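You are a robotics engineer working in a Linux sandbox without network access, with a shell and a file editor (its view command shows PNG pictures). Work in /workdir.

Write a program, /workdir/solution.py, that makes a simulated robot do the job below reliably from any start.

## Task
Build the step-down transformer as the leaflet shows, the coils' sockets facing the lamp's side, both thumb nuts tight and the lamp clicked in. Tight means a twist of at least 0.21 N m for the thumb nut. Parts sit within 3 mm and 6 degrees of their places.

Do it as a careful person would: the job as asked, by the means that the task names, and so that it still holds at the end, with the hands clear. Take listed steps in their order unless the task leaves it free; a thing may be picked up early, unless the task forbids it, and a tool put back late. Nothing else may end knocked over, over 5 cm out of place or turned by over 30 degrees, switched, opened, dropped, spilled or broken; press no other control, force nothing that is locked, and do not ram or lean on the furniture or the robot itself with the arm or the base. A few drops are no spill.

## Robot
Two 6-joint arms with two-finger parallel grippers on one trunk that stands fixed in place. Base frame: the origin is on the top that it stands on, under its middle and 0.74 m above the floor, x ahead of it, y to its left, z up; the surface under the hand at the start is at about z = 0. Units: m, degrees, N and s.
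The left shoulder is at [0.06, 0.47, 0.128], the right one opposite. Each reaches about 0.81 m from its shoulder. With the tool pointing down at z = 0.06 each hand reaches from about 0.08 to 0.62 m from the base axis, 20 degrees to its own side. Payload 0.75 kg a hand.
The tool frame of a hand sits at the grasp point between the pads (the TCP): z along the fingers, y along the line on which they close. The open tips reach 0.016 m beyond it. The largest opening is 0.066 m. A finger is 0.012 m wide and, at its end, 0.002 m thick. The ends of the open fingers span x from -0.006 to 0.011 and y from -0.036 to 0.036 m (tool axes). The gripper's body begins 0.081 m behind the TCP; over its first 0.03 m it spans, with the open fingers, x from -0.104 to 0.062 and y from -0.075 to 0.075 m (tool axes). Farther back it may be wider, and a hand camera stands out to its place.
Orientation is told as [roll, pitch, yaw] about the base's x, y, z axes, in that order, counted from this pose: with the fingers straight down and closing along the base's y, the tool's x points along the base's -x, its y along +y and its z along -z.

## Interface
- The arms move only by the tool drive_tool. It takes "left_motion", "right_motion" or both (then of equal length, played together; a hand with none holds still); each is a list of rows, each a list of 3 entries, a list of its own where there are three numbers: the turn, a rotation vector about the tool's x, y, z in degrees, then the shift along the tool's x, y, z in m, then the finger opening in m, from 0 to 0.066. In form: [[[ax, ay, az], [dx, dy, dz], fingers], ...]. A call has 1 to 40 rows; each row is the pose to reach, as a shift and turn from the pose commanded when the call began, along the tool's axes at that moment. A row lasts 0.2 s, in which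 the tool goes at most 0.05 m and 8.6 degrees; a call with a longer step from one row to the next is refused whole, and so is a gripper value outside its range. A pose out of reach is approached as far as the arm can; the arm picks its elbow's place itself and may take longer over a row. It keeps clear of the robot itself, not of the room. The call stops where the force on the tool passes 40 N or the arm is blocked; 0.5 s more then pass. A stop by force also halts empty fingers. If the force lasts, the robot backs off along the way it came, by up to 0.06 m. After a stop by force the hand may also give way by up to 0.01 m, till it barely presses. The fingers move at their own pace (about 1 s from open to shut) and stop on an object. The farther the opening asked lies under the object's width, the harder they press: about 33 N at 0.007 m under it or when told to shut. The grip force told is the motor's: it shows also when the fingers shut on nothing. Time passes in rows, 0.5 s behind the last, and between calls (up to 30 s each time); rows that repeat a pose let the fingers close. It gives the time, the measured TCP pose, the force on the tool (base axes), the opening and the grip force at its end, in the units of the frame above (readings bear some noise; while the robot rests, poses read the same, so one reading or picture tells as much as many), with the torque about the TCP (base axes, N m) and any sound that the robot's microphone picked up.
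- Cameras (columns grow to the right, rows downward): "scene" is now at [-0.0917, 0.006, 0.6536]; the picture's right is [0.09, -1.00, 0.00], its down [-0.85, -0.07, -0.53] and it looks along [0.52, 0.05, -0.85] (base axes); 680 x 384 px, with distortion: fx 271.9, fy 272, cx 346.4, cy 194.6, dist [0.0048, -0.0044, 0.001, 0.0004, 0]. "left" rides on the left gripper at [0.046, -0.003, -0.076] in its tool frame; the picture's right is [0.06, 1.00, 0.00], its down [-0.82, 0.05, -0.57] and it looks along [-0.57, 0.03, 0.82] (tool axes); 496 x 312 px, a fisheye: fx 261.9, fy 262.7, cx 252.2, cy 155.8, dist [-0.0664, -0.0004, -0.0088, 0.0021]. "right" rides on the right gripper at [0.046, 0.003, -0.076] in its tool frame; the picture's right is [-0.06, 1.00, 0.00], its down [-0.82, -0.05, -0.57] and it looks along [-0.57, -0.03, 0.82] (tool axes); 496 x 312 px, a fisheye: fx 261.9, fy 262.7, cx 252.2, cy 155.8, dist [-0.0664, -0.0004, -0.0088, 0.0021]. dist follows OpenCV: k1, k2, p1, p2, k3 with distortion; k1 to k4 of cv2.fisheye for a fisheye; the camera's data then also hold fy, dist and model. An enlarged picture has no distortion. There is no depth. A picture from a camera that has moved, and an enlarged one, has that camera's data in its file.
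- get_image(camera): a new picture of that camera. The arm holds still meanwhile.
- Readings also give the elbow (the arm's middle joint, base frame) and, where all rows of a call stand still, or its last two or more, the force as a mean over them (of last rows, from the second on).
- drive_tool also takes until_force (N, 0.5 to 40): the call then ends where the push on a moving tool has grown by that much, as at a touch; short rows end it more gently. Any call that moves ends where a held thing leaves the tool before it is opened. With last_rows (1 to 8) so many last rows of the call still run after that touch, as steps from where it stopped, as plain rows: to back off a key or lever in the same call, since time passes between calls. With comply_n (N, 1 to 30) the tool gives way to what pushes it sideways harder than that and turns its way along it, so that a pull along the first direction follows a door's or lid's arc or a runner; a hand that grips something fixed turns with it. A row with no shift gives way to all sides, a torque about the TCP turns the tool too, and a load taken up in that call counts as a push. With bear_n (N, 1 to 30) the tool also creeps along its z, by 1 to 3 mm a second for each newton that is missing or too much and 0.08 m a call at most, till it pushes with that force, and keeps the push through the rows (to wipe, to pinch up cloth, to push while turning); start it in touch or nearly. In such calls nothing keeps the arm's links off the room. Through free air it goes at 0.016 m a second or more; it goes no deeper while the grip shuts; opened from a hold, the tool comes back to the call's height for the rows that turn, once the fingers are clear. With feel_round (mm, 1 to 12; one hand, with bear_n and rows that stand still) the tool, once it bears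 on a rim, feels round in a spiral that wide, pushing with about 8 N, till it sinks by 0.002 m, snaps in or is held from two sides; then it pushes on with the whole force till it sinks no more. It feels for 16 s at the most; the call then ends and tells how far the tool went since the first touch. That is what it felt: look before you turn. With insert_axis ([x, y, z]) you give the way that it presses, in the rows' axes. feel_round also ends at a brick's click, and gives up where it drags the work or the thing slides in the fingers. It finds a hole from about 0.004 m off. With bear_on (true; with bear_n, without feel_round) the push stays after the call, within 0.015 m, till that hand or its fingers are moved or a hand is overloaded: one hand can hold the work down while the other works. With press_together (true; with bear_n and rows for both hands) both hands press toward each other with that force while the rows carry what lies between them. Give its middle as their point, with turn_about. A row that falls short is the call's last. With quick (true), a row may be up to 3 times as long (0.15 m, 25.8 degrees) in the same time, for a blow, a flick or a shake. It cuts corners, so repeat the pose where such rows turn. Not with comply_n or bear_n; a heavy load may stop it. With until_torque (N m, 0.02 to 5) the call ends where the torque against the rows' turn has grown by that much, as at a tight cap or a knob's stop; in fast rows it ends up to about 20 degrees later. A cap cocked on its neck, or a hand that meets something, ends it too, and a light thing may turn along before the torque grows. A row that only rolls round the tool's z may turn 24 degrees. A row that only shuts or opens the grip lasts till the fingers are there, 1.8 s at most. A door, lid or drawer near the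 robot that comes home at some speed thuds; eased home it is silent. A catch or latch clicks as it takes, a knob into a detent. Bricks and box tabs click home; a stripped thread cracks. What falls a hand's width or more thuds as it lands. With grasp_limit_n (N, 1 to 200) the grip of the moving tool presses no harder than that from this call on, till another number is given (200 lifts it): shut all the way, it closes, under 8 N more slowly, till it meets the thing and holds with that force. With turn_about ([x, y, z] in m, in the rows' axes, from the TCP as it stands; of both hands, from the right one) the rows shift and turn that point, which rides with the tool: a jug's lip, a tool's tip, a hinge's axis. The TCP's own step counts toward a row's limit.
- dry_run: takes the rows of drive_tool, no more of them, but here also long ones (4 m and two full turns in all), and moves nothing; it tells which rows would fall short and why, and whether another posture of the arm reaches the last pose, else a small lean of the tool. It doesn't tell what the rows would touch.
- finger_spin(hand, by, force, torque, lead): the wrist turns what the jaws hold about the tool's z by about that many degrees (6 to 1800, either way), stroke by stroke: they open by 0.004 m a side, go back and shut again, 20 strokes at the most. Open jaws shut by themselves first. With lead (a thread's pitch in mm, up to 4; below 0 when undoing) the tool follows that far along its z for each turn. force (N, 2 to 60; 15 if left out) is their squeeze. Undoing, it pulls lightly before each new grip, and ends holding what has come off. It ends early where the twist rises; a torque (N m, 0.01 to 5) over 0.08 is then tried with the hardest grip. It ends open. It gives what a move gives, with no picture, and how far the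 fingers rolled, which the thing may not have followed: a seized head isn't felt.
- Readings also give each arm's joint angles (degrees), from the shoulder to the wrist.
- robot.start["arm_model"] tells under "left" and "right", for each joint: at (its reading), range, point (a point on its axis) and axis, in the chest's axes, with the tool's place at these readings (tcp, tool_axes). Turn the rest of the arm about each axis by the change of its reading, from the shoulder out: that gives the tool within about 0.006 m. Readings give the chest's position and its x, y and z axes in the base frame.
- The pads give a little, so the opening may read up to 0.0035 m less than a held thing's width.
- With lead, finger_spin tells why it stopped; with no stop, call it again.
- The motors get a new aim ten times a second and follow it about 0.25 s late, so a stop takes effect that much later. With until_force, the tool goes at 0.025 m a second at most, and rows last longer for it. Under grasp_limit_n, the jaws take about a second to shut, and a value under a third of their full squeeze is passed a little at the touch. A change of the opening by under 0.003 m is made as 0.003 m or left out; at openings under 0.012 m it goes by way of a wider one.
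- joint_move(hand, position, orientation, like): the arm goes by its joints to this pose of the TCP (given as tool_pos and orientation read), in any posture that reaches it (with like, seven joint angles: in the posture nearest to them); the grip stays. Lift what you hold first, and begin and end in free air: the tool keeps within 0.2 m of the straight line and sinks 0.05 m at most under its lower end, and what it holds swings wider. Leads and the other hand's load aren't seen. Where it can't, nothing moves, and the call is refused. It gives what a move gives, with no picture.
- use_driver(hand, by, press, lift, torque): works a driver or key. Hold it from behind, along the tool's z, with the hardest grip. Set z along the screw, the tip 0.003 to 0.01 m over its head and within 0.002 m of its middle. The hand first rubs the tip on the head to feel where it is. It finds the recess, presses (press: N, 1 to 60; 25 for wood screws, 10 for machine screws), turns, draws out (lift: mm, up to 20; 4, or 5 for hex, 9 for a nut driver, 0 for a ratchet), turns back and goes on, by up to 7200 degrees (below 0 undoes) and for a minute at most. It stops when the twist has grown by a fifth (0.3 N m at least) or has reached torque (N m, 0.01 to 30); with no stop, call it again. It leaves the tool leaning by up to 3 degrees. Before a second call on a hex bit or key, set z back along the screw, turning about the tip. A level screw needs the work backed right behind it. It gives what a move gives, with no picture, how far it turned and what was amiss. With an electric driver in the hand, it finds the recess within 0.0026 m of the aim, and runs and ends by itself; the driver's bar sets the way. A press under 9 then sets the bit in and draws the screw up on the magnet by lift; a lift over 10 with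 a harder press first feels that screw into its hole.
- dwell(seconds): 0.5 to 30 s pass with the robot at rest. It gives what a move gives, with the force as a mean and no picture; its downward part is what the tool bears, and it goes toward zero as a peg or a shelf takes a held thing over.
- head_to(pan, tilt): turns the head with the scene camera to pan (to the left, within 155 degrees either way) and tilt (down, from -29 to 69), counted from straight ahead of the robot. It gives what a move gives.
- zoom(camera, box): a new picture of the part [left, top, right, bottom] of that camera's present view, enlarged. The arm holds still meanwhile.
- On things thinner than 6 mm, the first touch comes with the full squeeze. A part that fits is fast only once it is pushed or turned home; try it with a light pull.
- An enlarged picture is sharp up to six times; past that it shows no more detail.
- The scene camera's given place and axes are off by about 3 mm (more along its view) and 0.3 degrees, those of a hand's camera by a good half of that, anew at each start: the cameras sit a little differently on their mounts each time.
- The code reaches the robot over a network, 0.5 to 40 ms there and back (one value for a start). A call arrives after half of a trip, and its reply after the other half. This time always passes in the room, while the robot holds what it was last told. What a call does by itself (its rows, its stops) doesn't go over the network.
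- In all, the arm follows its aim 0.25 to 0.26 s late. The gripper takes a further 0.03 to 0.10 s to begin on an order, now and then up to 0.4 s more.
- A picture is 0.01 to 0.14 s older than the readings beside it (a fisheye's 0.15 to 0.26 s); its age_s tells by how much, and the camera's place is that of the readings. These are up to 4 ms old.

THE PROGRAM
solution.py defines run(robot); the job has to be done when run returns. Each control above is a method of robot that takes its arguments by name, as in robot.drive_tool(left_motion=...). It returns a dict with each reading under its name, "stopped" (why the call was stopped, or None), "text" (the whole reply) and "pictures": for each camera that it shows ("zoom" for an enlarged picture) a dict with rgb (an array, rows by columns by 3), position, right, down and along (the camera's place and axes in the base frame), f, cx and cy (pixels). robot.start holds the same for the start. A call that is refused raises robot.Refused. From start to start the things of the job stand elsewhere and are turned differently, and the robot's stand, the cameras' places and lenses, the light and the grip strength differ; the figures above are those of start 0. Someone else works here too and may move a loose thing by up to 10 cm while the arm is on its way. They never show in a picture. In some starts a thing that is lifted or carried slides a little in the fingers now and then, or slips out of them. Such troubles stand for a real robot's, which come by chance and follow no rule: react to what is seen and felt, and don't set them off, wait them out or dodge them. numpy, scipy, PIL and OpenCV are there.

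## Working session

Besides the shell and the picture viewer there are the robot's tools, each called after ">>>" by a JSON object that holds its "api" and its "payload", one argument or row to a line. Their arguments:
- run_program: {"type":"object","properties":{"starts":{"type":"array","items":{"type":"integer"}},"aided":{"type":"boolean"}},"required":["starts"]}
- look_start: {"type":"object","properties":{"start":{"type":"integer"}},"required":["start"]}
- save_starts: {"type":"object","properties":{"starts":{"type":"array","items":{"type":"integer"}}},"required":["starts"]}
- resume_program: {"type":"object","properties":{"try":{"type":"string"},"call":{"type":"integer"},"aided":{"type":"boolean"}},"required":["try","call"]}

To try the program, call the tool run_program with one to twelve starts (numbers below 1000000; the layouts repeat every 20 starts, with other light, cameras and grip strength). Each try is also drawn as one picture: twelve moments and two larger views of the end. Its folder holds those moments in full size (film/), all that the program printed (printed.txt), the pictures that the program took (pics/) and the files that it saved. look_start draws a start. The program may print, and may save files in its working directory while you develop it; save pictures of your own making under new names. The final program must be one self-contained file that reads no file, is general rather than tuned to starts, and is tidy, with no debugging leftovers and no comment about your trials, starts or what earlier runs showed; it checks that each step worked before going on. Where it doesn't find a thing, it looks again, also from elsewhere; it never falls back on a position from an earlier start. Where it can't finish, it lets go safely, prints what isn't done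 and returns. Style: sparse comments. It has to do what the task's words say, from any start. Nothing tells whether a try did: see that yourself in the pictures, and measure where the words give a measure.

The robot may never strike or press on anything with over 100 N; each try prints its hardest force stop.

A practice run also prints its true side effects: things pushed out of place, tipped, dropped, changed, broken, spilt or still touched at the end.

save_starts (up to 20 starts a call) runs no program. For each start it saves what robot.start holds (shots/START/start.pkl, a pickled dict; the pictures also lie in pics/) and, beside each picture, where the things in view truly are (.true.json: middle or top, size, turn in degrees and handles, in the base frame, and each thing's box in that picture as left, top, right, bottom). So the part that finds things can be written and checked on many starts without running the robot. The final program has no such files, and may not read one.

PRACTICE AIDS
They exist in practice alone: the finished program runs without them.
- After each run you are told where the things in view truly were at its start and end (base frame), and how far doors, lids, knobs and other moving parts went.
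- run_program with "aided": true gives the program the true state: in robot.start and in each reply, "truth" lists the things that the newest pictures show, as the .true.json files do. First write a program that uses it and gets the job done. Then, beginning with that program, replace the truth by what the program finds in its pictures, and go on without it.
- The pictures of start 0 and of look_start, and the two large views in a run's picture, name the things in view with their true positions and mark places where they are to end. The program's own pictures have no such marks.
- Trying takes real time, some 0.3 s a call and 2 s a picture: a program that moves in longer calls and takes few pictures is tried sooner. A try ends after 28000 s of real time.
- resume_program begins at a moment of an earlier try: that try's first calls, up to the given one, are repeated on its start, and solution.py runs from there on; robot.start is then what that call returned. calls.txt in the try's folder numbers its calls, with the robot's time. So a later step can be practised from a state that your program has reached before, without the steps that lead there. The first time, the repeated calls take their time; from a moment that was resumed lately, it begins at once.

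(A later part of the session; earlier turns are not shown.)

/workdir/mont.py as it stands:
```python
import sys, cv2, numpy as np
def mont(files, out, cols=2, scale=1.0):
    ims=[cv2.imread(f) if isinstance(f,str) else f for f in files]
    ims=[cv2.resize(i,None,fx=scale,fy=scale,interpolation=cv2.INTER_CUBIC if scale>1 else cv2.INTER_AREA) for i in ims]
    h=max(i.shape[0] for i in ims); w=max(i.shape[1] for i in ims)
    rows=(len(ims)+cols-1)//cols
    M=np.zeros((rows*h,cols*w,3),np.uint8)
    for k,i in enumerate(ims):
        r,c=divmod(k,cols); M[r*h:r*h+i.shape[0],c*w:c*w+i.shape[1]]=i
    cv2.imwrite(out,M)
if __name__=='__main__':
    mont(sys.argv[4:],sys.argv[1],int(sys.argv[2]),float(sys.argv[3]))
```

View /workdir/tmp/a.png

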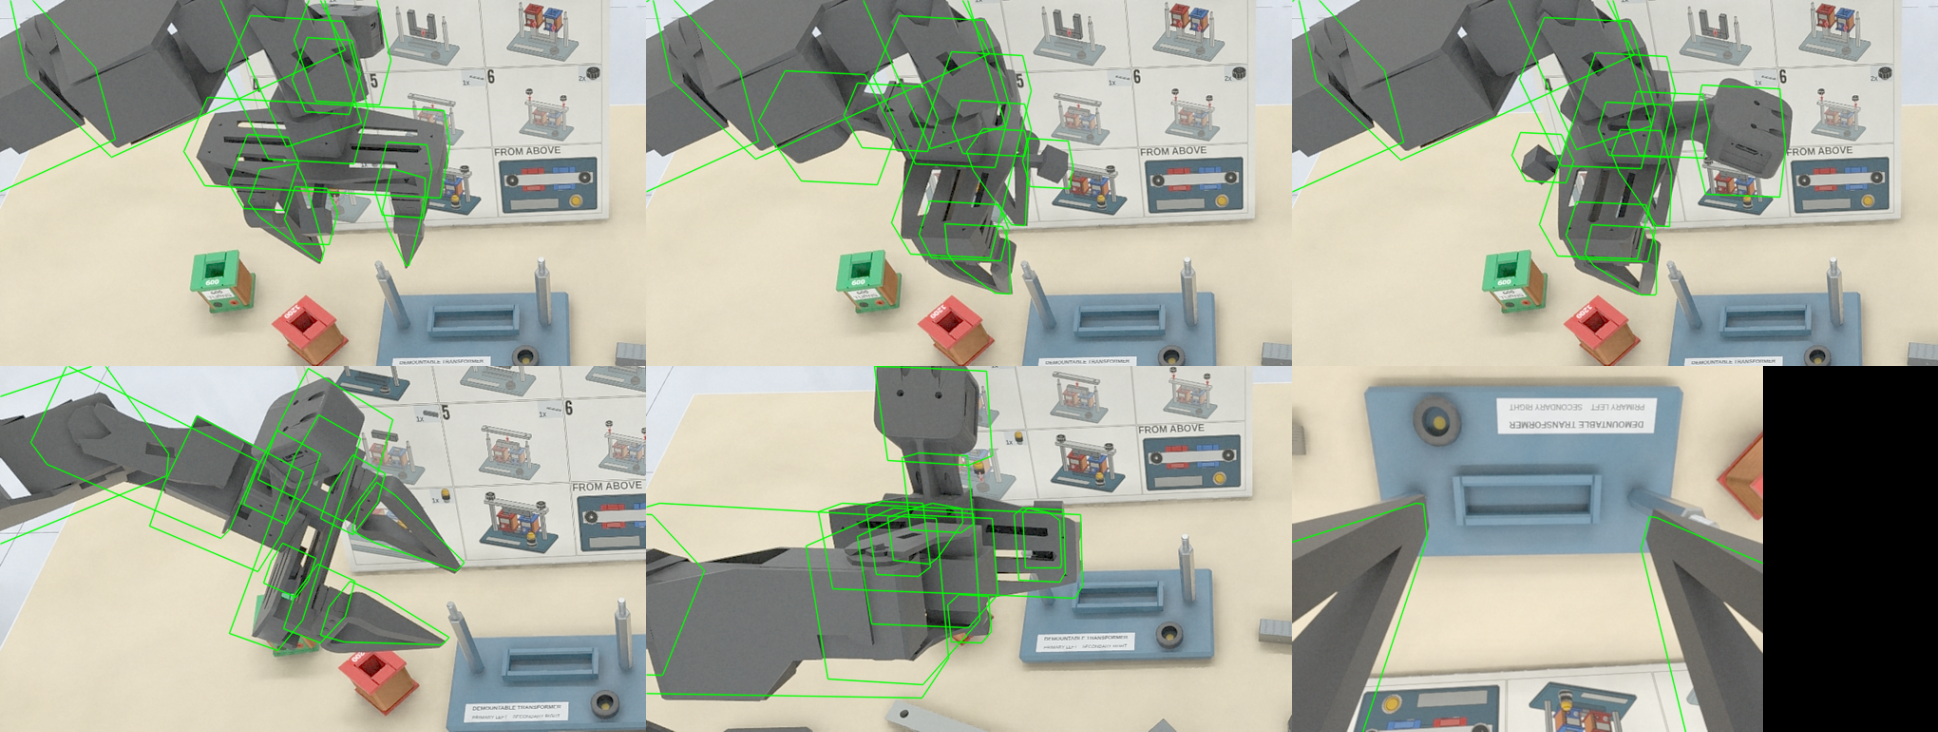

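```bash
cd /workdir && ls && wc -l src/*.py && cat src/a_geom.py
```

```text
dev.py
devu.py
e1.py
e2.py
e3.py
e4.py
e5.py
explib.py
m1.py
m2.py
m3.py
m4.py
m5.py
m6.py
m7.py
m8.py
m9.py
mont.py
pics
pshapes.py
runs
shots
solution.py
src
start0
tmp
  168 src/a_geom.py
  108 src/b_shapes.py
  147 src/c_fit.py
   35 src/d_kin.py
  458 total
import itertools

import cv2
import numpy as np
from scipy.spatial import ConvexHull
from scipy.spatial.transform import Rotation

MM = 0.001
DEG = np.pi / 180
X, Y, Z = np.eye(3)


# ---------------------------------------------------------------- poses

def pose(R=None, p=(0, 0, 0)):
    T = np.eye(4)
    if R is not None:
        T[:3, :3] = R
    T[:3, 3] = p
    return T


def rot(v):
    return cv2.Rodrigues(np.asarray(v, float))[0]


def rotvec(R):
    return Rotation.from_matrix(R[:3, :3]).as_rotvec()


def shift(x=0.0, y=0.0, z=0.0):
    return pose(None, (x, y, z))


def turn(axis, angle):
    return pose(rot(np.asarray(axis, float) * angle))


def flat(x, y, yaw, z=0.0):
    return pose(rot(Z * yaw), (x, y, z))


def twist(v):
    return pose(rot(v[3:6]), v[:3])


def inv(T):
    return pose(T[:3, :3].T, -T[:3, :3].T @ T[:3, 3])


def nudge(T, v):
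    """T shifted by v[:3] and turned about its own origin by v[3:], both in the outer axes."""
    return pose(rot(v[3:6]) @ T[:3, :3], T[:3, 3] + v[:3])


def gap_to(A, B):
    """The nudge that takes A to B."""
    return np.r_[B[:3, 3] - A[:3, 3], rotvec(B[:3, :3] @ A[:3, :3].T)]


def apply(T, P):
    return np.asarray(P, float) @ T[:3, :3].T + T[:3, 3]


def yaw_of(T):
    return np.arctan2(T[1, 0], T[0, 0])


def wrap(a, period=2 * np.pi):
    return (a + period / 2) % period - period / 2


def norm(v):
    return float(np.linalg.norm(v))


def unit(v):
    return v / np.maximum(np.linalg.norm(v, axis=-1, keepdims=True), 1e-12)


# ---------------------------------------------------------------- shapes

class Shape:
    """Edges that show in a picture, and convex solids that hide them. Built in mm, kept in m."""

    def __init__(self, name):
        self.name = name
        self.lines, self.rings, self.cones, self.solids, self.hulls = [], [], [], [], []

    def line(self, a, b, weight=1.0):
        self.lines.append((np.array(a, float) * MM, np.array(b, float) * MM, weight))

    def loop(self, points, weight=1.0):
        for a, b in zip(points, points[1:] + points[:1]):
            self.line(a, b, weight)

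    def rect(self, hx, hy, z, at=(0, 0), weight=1.0):
        self.loop([(at[0] + i * hx, at[1] + j * hy, z) for i, j in ((-1, -1), (1, -1), (1, 1), (-1, 1))], weight)

    def uprights(self, hx, hy, z0, z1, at=(0, 0), weight=1.0):
        for i, j in itertools.product((-1, 1), repeat=2):
            x, y = at[0] + i * hx, at[1] + j * hy
            self.line((x, y, z0), (x, y, z1), weight)

    def ring(self, r, z, at=(0, 0), weight=1.0):
        self.rings.append((np.array([at[0], at[1], z]) * MM, r * MM, weight))

    def solid(self, points):
        points = np.array(points, float) * MM
        hull = ConvexHull(points)
        self.solids.append(np.unique(np.round(hull.equations, 7), axis=0))
        self.hulls.append(points[hull.vertices])

    def block(self, xs, ys, zs):
        self.solid(list(itertools.product(xs, ys, zs)))

    def round(self, profile, at=(0, 0), weight=1.0):
        """A convex turned body from (radius, height) pairs."""
        for (r0, z0), (r1, z1) in zip(profile, profile[1:]):
            if weight:
                self.cones.append((np.array(at) * MM, r0 * MM, z0 * MM, r1 * MM, z1 * MM, weight))
        around = np.arange(16) * np.pi / 8
        self.solid([(at[0] + r * np.cos(a), at[1] + r * np.sin(a), z) for r, z in profile for a in around])

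    def outline(self, eye, step, counts=None):
        """Points along the edges as seen from the eye, with their directions and weights."""
        lines = list(self.lines)
        for at, r0, z0, r1, z1, weight in self.cones:
            off = eye[:2] - at
            reach = (r0 + (r1 - r0) * (eye[2] - z0) / (z1 - z0)) / max(norm(off), 1e-9)
            for side in (-1, 1):
                a = np.arctan2(off[1], off[0]) + side * np.arccos(np.clip(reach, -1, 1))
                d = np.array([np.cos(a), np.sin(a)])
                lines.append((np.r_[at + r0 * d, z0], np.r_[at + r1 * d, z1], weight * (abs(reach) < 0.95)))
        if counts is None:
            counts = [max(1, int(norm(b - a) / step)) for a, b, _ in lines]
            counts += [max(12, int(2 * np.pi * r / step)) for _, r, _ in self.rings]
        P, D, W = [], [], []
        for (a, b, weight), n in zip(lines, counts):
            P.append(a + (np.arange(n)[:, None] + 1) / (n + 1) * (b - a))
            D.append(np.tile(unit(b - a), (n, 1)))
            W.append(np.full(n, weight))
        for (c, r, weight), n in zip(self.rings, counts[len(lines):]):
            a = np.arange(n) * 2 * np.pi / n
            P.append(c + r * np.c_[np.cos(a), np.sin(a), 0 * a])
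            D.append(np.c_[-np.sin(a), np.cos(a), 0 * a])
            W.append(np.full(n, weight))
        return np.vstack(P), np.vstack(D), np.concatenate(W), counts

    def hides(self, P, eye, skin=0.25 * MM):
        """Which of the points lie behind one of the solids, as seen from the eye."""
        hidden = np.zeros(len(P), bool)
        for planes in self.solids:
            at_point = P @ planes[:, :3].T + planes[:, 3] + skin
            at_eye = planes[:, :3] @ eye + planes[:, 3] + skin
            rate = at_eye - at_point
            t = -at_point / np.where(np.abs(rate) < 1e-12, 1e-12, rate)
            enter = np.where(rate < 0, t, 0).max(1)
            leave = np.where(rate >= 0, t, 1).min(1)
            hidden |= np.maximum(enter, 0) < np.minimum(leave, 1)
        return hidden

    def distance(self, P):
        """A lower bound of each point's distance from the solids; below 0 inside."""
        return np.min([(P @ s[:, :3].T + s[:, 3]).max(1) for s in self.solids], axis=0)

    def corners(self):
        return np.vstack(self.hulls)
```

```bash
cd /workdir && cat src/b_shapes.py src/c_fit.py src/d_kin.py dev.py explib.py
```

```text
# The foot's x runs to the right and its y away from the lamp's side; so do the parts' once they are built in.
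PLATE_TOP, ROW_Y, POST_X, POST_TOP, STUD_TOP = 16, 15, 82, 112, 132
SOCKET, SOCKET_TOP = (60, -37), 27
SIGNS = (-1, 1)


def foot_shape():
    s, h = Shape('foot'), PLATE_TOP
    s.rect(106, 56, h, weight=0.25)
    for z, i in itertools.product((6, 12), SIGNS):
        s.line((i * 110, -56, z), (i * 110, 56, z))
        s.line((-106, i * 60, z), (106, i * 60, z))
    s.solid([(i * x, j * y, z) for i in SIGNS for j in SIGNS for x, y, z in
             ((106, 56, h), (110, 56, 12), (106, 60, 12), (110, 56, 6), (106, 60, 6), (106, 56, 0))])
    s.rect(55.1, 11.1, h + 0.2, (-35, -40.9))
    for hx, hy, z, weight in ((52, 17, 28, 1), (52, 17, h, 0.6), (45.5, 10.5, 26, 1), (47.5, 12.5, 28, 0.3)):
        s.rect(hx, hy, z, (0, ROW_Y), weight)
    for i in SIGNS:
        wall = ((6.5, h), (6.5, 28), (2, 28), (0, 26), (0, h))
        s.solid([(i * (45.5 + d), ROW_Y + y, z) for y in (-17, 17) for d, z in wall])
        s.solid([(x, ROW_Y + i * (10.5 + d), z) for x in (-45.5, 45.5) for d, z in wall])
        at = (i * POST_X, ROW_Y)
        hexagon = [(at[0] + 8 * np.cos(a), ROW_Y + 8 * np.sin(a)) for a in np.arange(6) * np.pi / 3]
        for x, y in hexagon:
            s.line((x, y, h + 8), (x, y, POST_TOP - 1))
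        s.loop([(x, y, POST_TOP - 1) for x, y in hexagon])
        s.solid([(x, y, z) for x, y in hexagon for z in (h, POST_TOP - 1)])
        s.round([(4, POST_TOP - 1), (4, STUD_TOP - 2), (3, STUD_TOP)], at)
        s.ring(3, STUD_TOP, at, 0.7)
    s.ring(9.25, SOCKET_TOP, SOCKET)
    s.ring(15.4, SOCKET_TOP - 1, SOCKET)
    s.ring(15.4, h, SOCKET, 0.7)
    for a in np.arange(10) * np.pi / 5:
        s.solid([(SOCKET[0] + r * np.cos(b), SOCKET[1] + r * np.sin(b), z) for b in (a, a + np.pi / 5)
                 for r, z in ((9.7, h), (9.7, SOCKET_TOP), (15.4, h), (15.4, SOCKET_TOP - 1))])
    return s


def core_shape():
    s = Shape('core')
    profile = [(-45, 0), (45, 0), (45, 76), (25, 76), (25, 20), (-25, 20), (-25, 76), (-45, 76)]
    for y in (-10, 10):
        s.loop([(x, y, z) for x, z in profile])
    for x, z in profile:
        s.line((x, -10, z), (x, 10, z))
    s.block((-45, 45), (-10, 10), (0, 20))
    for i in SIGNS:
        s.block((i * 25, i * 45), (-10, 10), (0, 76))
    return s


def coil_shape(name):
    s = Shape(name)
    for z in (0, 45):
        s.rect(25, 25, z)
        s.rect(25, 25, z + 5)
        s.uprights(25, 25, z, z + 5)
    s.rect(10.6, 10.6, 48)
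    s.rect(12.6, 12.6, 50, weight=0.3)
    s.block((-25, 25), (-25, 25), (0, 5))
    lip = ((25, 45), (25, 50), (12.6, 50), (10.6, 48), (10.6, 45))
    for i in SIGNS:
        s.solid([(i * d, y, z) for y in (-25, 25) for d, z in lip])
        s.solid([(x, i * d, z) for x in (-25, 25) for d, z in lip])
        s.line((i * 23.4, -18, 5), (i * 23.4, 18, 5))
    s.line((-18, 23.4, 5), (18, 23.4, 5))
    s.solid([(i * x, j * y, z) for i in SIGNS for j in SIGNS for x, y in ((23.4, 20), (20, 23.4)) for z in (5, 45)])
    s.loop([(-15.1, -25.2, 26.8), (15.1, -25.2, 26.8), (15.1, -25.2, 43.1), (-15.1, -25.2, 43.1)])
    return s


def bar_shape(name, hx, hy, height):
    s = Shape(name)
    s.rect(hx, hy, 0)
    s.rect(hx, hy, height)
    s.uprights(hx, hy, 0, height)
    s.block((-hx, hx), (-hy, hy), (0, height))
    return s


def clamp_shape():
    s = bar_shape('clamp bar', 100, 12, 10)
    for i in SIGNS:
        s.ring(4.75, 10, (i * POST_X, 0))
    return s


def nut_shape(name):
    s = Shape(name)
    s.round([(14.9, 4.5), (14.9, 17.3)], weight=0.6)
    s.round([(9.5, 0), (9.5, 4.5)], weight=0.6)
    s.round([(14.9, 17.3), (14.1, 18)], weight=0)
    for r, z, weight in ((14.9, 4.5, 0.6), (14.9, 17.3, 1), (4.35, 18, 1.5), (9.5, 0, 0.4)):
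        s.ring(r, z, weight=weight)
    return s


def lamp_shape():
    s = Shape('lamp')
    s.round([(8, 0), (9, 1), (9, 10.6)])
    s.round([(12.5, 10.6), (13.5, 11.6), (13.5, 27), (12.5, 28)])
    s.round([(12.55, 28), (12.55, 34.8), (8.9, 41.1), (0.5, 43.3)])
    for r, z in ((8, 0), (9, 10.6), (12.5, 10.6), (12.55, 28)):
        s.ring(r, z)
    s.ring(8.9, 41.1, weight=0.5)
    return s


# ---------------------------------------------------------------- fitting shapes to pictures

class View:
    """A picture without distortion and the pose that its camera is told to have."""

    def __init__(self, pic):
        self.rgb = np.asarray(pic['rgb'])
        self.h, self.w = self.rgb.shape[:2]
        self.f, self.c = float(pic['f']), np.array([pic['cx'], pic['cy']], float)
        u, _, vt = np.linalg.svd(np.column_stack([pic['right'], pic['down'], pic['along']]))
        self.T = pose(u @ vt, pic['position'])
        self.img = cv2.GaussianBlur(np.sqrt(self.rgb.astype(np.float32) / 255 + 0.02), (0, 0), 0.7)
        self.maps = {}

    def project(self, P):
        return self.c + self.f * P[..., :2] / np.maximum(P[..., 2:], 1e-3)

    def inside(self, uv, margin=3):
        return (uv > margin).all(-1) & (uv < (self.w - 1 - margin, self.h - 1 - margin)).all(-1)

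    def sample(self, uv, img=None):
        uv = np.asarray(uv, np.float32)
        grid = uv.reshape(len(uv), -1, 2)
        out = cv2.remap(self.img if img is None else img, grid[..., 0], grid[..., 1], cv2.INTER_LINEAR,
                        borderMode=cv2.BORDER_REPLICATE)
        return out.reshape(uv.shape[:-1] + (-1,))

    def edges_across(self, uv, normal, reach, keep=4):
        """The strongest colour steps on a line across each point: their offsets and their strengths."""
        s = np.arange(-reach - 1.0, reach + 1.01, 0.5)
        along = normal[:, ::-1] * (1, -1)
        line = uv[:, None] + s[None, :, None] * normal[:, None]
        colours = sum(self.sample(line + k * along[:, None]) for k in (-1.5, -0.5, 0.5, 1.5)) / 4
        g = np.linalg.norm(colours[:, 2:] - colours[:, :-2], axis=2)
        a, b, c = g[:, :-2], g[:, 1:-1], g[:, 2:]
        peak = np.where((b > a) & (b >= c), b, 0)
        best = np.argsort(-peak, axis=1)[:, :keep]
        a, b, c, peak = (np.take_along_axis(m, best, 1) for m in (a, b, c, peak))
        offset = s[2:-2][best] + 0.25 * np.clip((a - c) / np.minimum(a - 2 * b + c, -1e-9), -1, 1)
        return offset, peak ** 2 / (peak ** 2 + 0.02 ** 2) * (peak > 0.008)

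    def edge_maps(self, blur):
        """How much of an edge there is at each pixel, for twelve directions."""
        if blur not in self.maps:
            img = cv2.GaussianBlur(self.img, (0, 0), 0.8)
            gx, gy = (cv2.Sobel(img, cv2.CV_32F, i, 1 - i) / 8 for i in (1, 0))
            xx, xy, yy = (gx * gx).sum(2), (gx * gy).sum(2), (gy * gy).sum(2)
            energy = xx + yy
            sharp = np.sqrt(energy)
            ridge = np.clip((sharp - cv2.GaussianBlur(sharp, (0, 0), 3.0)), 0, None)
            strength = ridge / (ridge + 0.008)
            maps = []
            for a in np.arange(12) * np.pi / 12:
                share = (xx * np.cos(a) ** 2 + xy * np.sin(2 * a) + yy * np.sin(a) ** 2) / (energy + 1e-9)
                m = (strength * share ** 6).astype(np.float32)
                size = 2 * int(blur / 2) + 1
                maps.append(cv2.GaussianBlur(cv2.dilate(m, np.ones((size, size))), (0, 0), blur / 2))
            self.maps[blur] = np.array(maps)
        return self.maps[blur]


def seen_edges(view, eye_pose, shape, T, hiders=(), spacing=5):
    """Edge points of the shape that show in the view: their places, pixels, normals and weights."""
    to_cam = inv(eye_pose) @ T
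    eye = inv(to_cam)[:3, 3]
    P, D, W, _ = shape.outline(eye, spacing * max(norm(eye - shape.corners().mean(0)), 0.05) / view.f)
    C = apply(to_cam, P)
    uv = view.project(C)
    along = view.project(C + 1e-4 * D @ to_cam[:3, :3].T) - uv
    length = np.linalg.norm(along, axis=1) * C[:, 2] / view.f / 1e-4
    ok = np.flatnonzero((C[:, 2] > 0.02) & view.inside(uv) & (W > 0) & (length > 0.15))
    ok = ok[~shape.hides(P[ok], eye)]
    for other, T_other in hiders:
        if other is not shape or not np.allclose(T_other, T):
            there = inv(T_other) @ T
            ok = ok[~other.hides(apply(there, P[ok]), apply(there, eye))]
    return P[ok], uv[ok], unit(along[ok])[:, ::-1] * (1, -1), W[ok] * np.minimum(length[ok], 1)


def slide(view, uv, normal, weight, reach, blur=2, step=1):
    """Edge score for each shift of the points in the picture: scores and shifts."""
    maps = view.edge_maps(blur)
    bins = np.round(np.arctan2(normal[:, 1], normal[:, 0]) / (np.pi / 12)).astype(int) % 12
    r = int(np.ceil(reach / step)) * step
    key = ('padded', blur, r)
    if key not in view.maps:
        view.maps[key] = np.pad(maps, ((0, 0), (r, r), (r, r)))
    padded = view.maps[key]
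    score = 0
    for b, (u, v), w in zip(bins, np.round(uv).astype(int), weight):
        score = score + np.float32(w) * padded[b, v:v + 2 * r + 1:step, u:u + 2 * r + 1:step]
    offsets = np.arange(-r, r + 1, step)
    return score / weight.sum(), np.stack(np.meshgrid(offsets, offsets), -1)


class Fit:
    """Finds the numbers x for which the shapes match the pictures.

    scene(x) lists (view, camera pose, [(shape, pose) to fit], [(shape, pose) that only hide])."""

    def __init__(self, scene, sigma, x=None, reaches=(8, 4, 2.5)):
        sigma = np.asarray(sigma, float)
        prior = np.diag(sigma ** -2.0) if sigma.ndim == 1 else np.linalg.inv(sigma)
        self.x = np.zeros(len(prior)) if x is None else np.array(x, float)
        for reach in reaches:
            self.refine(scene, prior, reach)

    def refine(self, scene, prior, reach):
        x, eps = self.x, 1e-6
        varied = [scene(x + eps * e) for e in np.eye(len(x))]
        J, offsets, strengths, weights, groups = [], [], [], [], []
        for i, (view, eye, things, hiders) in enumerate(scene(x)):
            for k, (shape, T) in enumerate(things):
                P, uv, normal, w = seen_edges(view, eye, shape, T, list(things) + list(hiders))
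                if len(P) == 0:
                    continue
                moved = [view.project(apply(inv(v[i][1]) @ v[i][2][k][1], P)) for v in varied]
                J.append(np.column_stack([((m - uv) * normal).sum(1) / eps for m in moved]))
                offset, strength = view.edges_across(uv, normal, reach)
                offsets.append(offset), strengths.append(strength), weights.append(w)
                groups += [(i, shape.name)] * len(P)
        self.match, self.points, self.cov = {}, {}, np.linalg.inv(prior)
        if not J:
            return
        J, offsets, strengths, weights = (np.concatenate(m) for m in (J, offsets, strengths, weights))
        dx, rows = np.zeros(len(x)), np.arange(len(J))
        for width in np.geomspace(max(reach / 2, 0.8), 0.8, 7):
            miss = offsets - (J @ dx)[:, None]
            trust = strengths / (1 + (miss / width) ** 2) ** 2
            pick = trust.argmax(1)
            w = weights * trust[rows, pick] / (2.5 * width) ** 2
            H = J.T @ (J * w[:, None]) + prior
            dx = np.linalg.solve(H, J.T @ (w * offsets[rows, pick]) - prior @ x)
        self.x, self.cov = x + dx, np.linalg.inv(H)
        hit = (strengths * (np.abs(offsets - (J @ dx)[:, None]) < 1.2)).max(1)
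        for group in set(groups):
            mine = np.array([g == group for g in groups])
            self.points[group] = weights[mine].sum()
            self.match[group] = (weights * hit)[mine].sum() / weights[mine].sum()

    def quality(self, name=None, view=None):
        """The share of a shape's edge points that lie on an edge, and how many there are."""
        keys = [g for g in self.match if name in (None, g[1]) and view in (None, g[0])]
        n = sum(self.points[g] for g in keys)
        return (sum(self.match[g] * self.points[g] for g in keys) / n if n else 0.0), n


# ---------------------------------------------------------------- the arm's geometry

UPPER_ARM, FOREARM, HAND = np.array([0.0595, 0, 0.3]), 0.3, 0.1998
LINKS = np.array([[0, 0, 0], [0, 0, 0], UPPER_ARM, [0, 0, FOREARM], [0, 0, 0], [0, 0, 0]])
AXES = np.array([Z, Y, Y, Z, Y, Z])
LOWEST = np.array([-175, -104, 2, -175, -105, -175]) * DEG
HIGHEST = np.array([175, 70, 178, 175, 126, 175]) * DEG
DOWN = np.diag([-1.0, 1, -1])


def chain(shoulder, q):
    """The frames behind the six joints, and the tool's."""
    T, frames = shift(*shoulder), []
    for link, axis, angle in zip(LINKS, AXES, q):
        T = T @ pose(rot(axis * angle), link)
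        frames.append(T)
    return frames + [T @ shift(z=HAND)]


def joints_for(shoulder, T, like):
    """The joint angles that put the tool at T, with the wrist as near as can be to 'like'; None if too far."""
    w = T[:3, 3] - HAND * T[:3, 2] - shoulder
    out, upper = np.hypot(w[0], w[1]), norm(UPPER_ARM)
    bend = (out ** 2 + w[2] ** 2 - upper ** 2 - FOREARM ** 2) / (2 * upper * FOREARM)
    if abs(bend) > 1:
        return None
    bend, offset = np.arccos(bend), np.arctan2(UPPER_ARM[0], UPPER_ARM[2])
    lean = np.arctan2(out, w[2]) - np.arctan2(FOREARM * np.sin(bend), upper + FOREARM * np.cos(bend))
    arm = [np.arctan2(w[1], w[0]), lean - offset, bend + offset]
    R = (rot(Z * arm[0]) @ rot(Y * (arm[1] + arm[2]))).T @ T[:3, :3]
    a, b, c = np.arctan2(R[1, 2], R[0, 2]), np.arccos(np.clip(R[2, 2], -1, 1)), np.arctan2(R[2, 1], -R[2, 0])
    wrists = [like[3:] + wrap(np.array(v) - like[3:]) for v in ((a, b, c), (a + np.pi, -b, c + np.pi))]
    return np.r_[arm, min(wrists, key=lambda v: abs(v[0] - like[3]))]
import glob, pickle, time, sys
for f in sorted(glob.glob('src/[a-y]_*.py')): exec(compile(open(f).read(),f,'exec'))
from mont import mont
np.set_printoptions(precision=2,suppress=True,linewidth=170)
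U=np.array([MM]*3+[DEG]*3)
def overlay(view,eye,things,hiders=(),scale=1,gamma=0.7):
    im=(255*(view.rgb[:,:,::-1]/255.)**gamma).astype('u1'); im=cv2.resize(im,None,fx=scale,fy=scale,interpolation=cv2.INTER_CUBIC)
    for s,T in things:
        P,uv,n,w=seen_edges(view,eye,s,T,list(things)+list(hiders))
        if not len(P): continue
        off,st=view.edges_across(uv,n,2.5); hit=(st*(abs(off)<1.2)).max(1)
        for p,h in zip(uv,hit):
            q=((p+0.5)*scale-0.5)*8
            cv2.circle(im,(int(q[0]),int(q[1])),7,(0,255,0) if h>0.4 else (255,0,255),-1,cv2.LINE_AA,3)
    return im
def tool_of(st,h): return pose(Rotation.from_euler('xyz',st[h+'_orientation'],degrees=True).as_matrix()@DOWN,st[h+'_tool_pos'])
def q_of(st,h):
    q=np.delete(st[h+'_joint angles'],2)*DEG
    return q*[-1,1,1,-1,1,-1] if h=='left' else q
import pickle, time
import numpy as np
from scipy.spatial.transform import Rotation as Rot
R0=np.diag([-1.,1,-1])
def rpy(r,p,y): return Rot.from_euler('xyz',[r,p,y],degrees=True).as_matrix()@R0
class Exp:
    def __init__(s,robot):
        s.r=robot; s.last=dict(robot.start); s.log=[]; s.gap={'left':0.066,'right':0.066}
        s.cmd={h:s.read(h) for h in('left','right')}
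    def read(s,h):
        return np.array(s.last[h+'_tool_pos']), rpy(*s.last[h+'_orientation'])
    def call(s,name,tag=None,**k):
        t=time.time()
        r=getattr(s.r,name)(**k)
        s.last.update({a:b for a,b in r.items()})
        s.log.append((name,tag,k,dict(s.last),{h:(c[0].copy(),c[1].copy()) for h,c in s.cmd.items()},time.time()-t))
        return r
    def save(s):
        L=[]
        for e in s.log:
            d=dict(e[3]); 
            if 'pictures' in d: d['pictures']={k:{a:b for a,b in v.items() if a!='rgb'} for k,v in d['pictures'].items()}
            L.append((e[0],e[1],e[2],d,e[4],e[5]))
        pickle.dump(L,open('log.pkl','wb'))
    def go(s,h,p=None,R=None,gap=None,step=0.03,tag=None,hold=0,**k):
        p0,Ra=s.cmd[h]
        p=p0 if p is None else np.array(p,float); R=Ra if R is None else R
        if gap is not None: s.gap[h]=gap
        d=Ra.T@(p-p0); w=Rot.from_matrix(Ra.T@R).as_rotvec(degrees=True)
        n=max(1,int(np.ceil(max(np.linalg.norm(d)/step,np.linalg.norm(w)/7))))
        rows=[[list(w*i/n),list(d*i/n),s.gap[h]] for i in range(1,n+1)]
        rows+=[rows[-1]]*hold
        s.cmd[h]=(p,R)
        r=s.call('drive_tool',tag=tag,**{h+'_motion':rows},**k)
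        q,Q=s.read(h)
        print(len(s.log),tag or '',h,'cmd',np.round(p*1000,1),'err',np.round((q-p)*1000,1),np.round(Rot.from_matrix(Q@R.T).as_rotvec(degrees=True),1),'F',s.last[h+'_wrist_force'],'gap',s.last[h+'_finger_gap'],r['stopped'] or '')
        return r
    def shot(s,name,tag=None,**k):
        r=s.call(name,tag=tag,**k)
        pic=list(r['pictures'].values())[0]
        s.pics=getattr(s,'pics',[]); s.pics.append(dict(tag=tag,cam=k['camera'],pic=pic,st={a:b for a,b in s.last.items() if a not in('pictures','text')}))
        return pic
    def savepics(s):
        pickle.dump(s.pics,open('pics.pkl','wb'))
    def zoom_on(s,cam,pic,P,rad,tag=None):
        v=np.array(P)-pic['position']; c=np.array([v@pic['right'],v@pic['down'],v@pic['along']])
        if pic.get('model')=='fisheye':
            rr=np.hypot(c[0],c[1]); th=np.arctan2(rr,c[2]); k=pic['dist']; td=th*(1+k[0]*th**2+k[1]*th**4+k[2]*th**6+k[3]*th**8)
            u=np.array([pic['cx'],pic['cy']])+pic['f']*td*c[:2]/max(rr,1e-9); w=pic['f']*rad/np.linalg.norm(c)
        else:
            u=np.array([pic['cx'],pic['cy']])+pic['f']*c[:2]/c[2]; w=pic['f']*rad/c[2]
        H,W=pic['rgb'].shape[:2]
        return s.shot('zoom',tag=tag,camera=cam,box=[float(max(0,u[0]-w)),float(max(0,u[1]-w)),float(min(W,u[0]+w)),float(min(H,u[1]+w))])
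```

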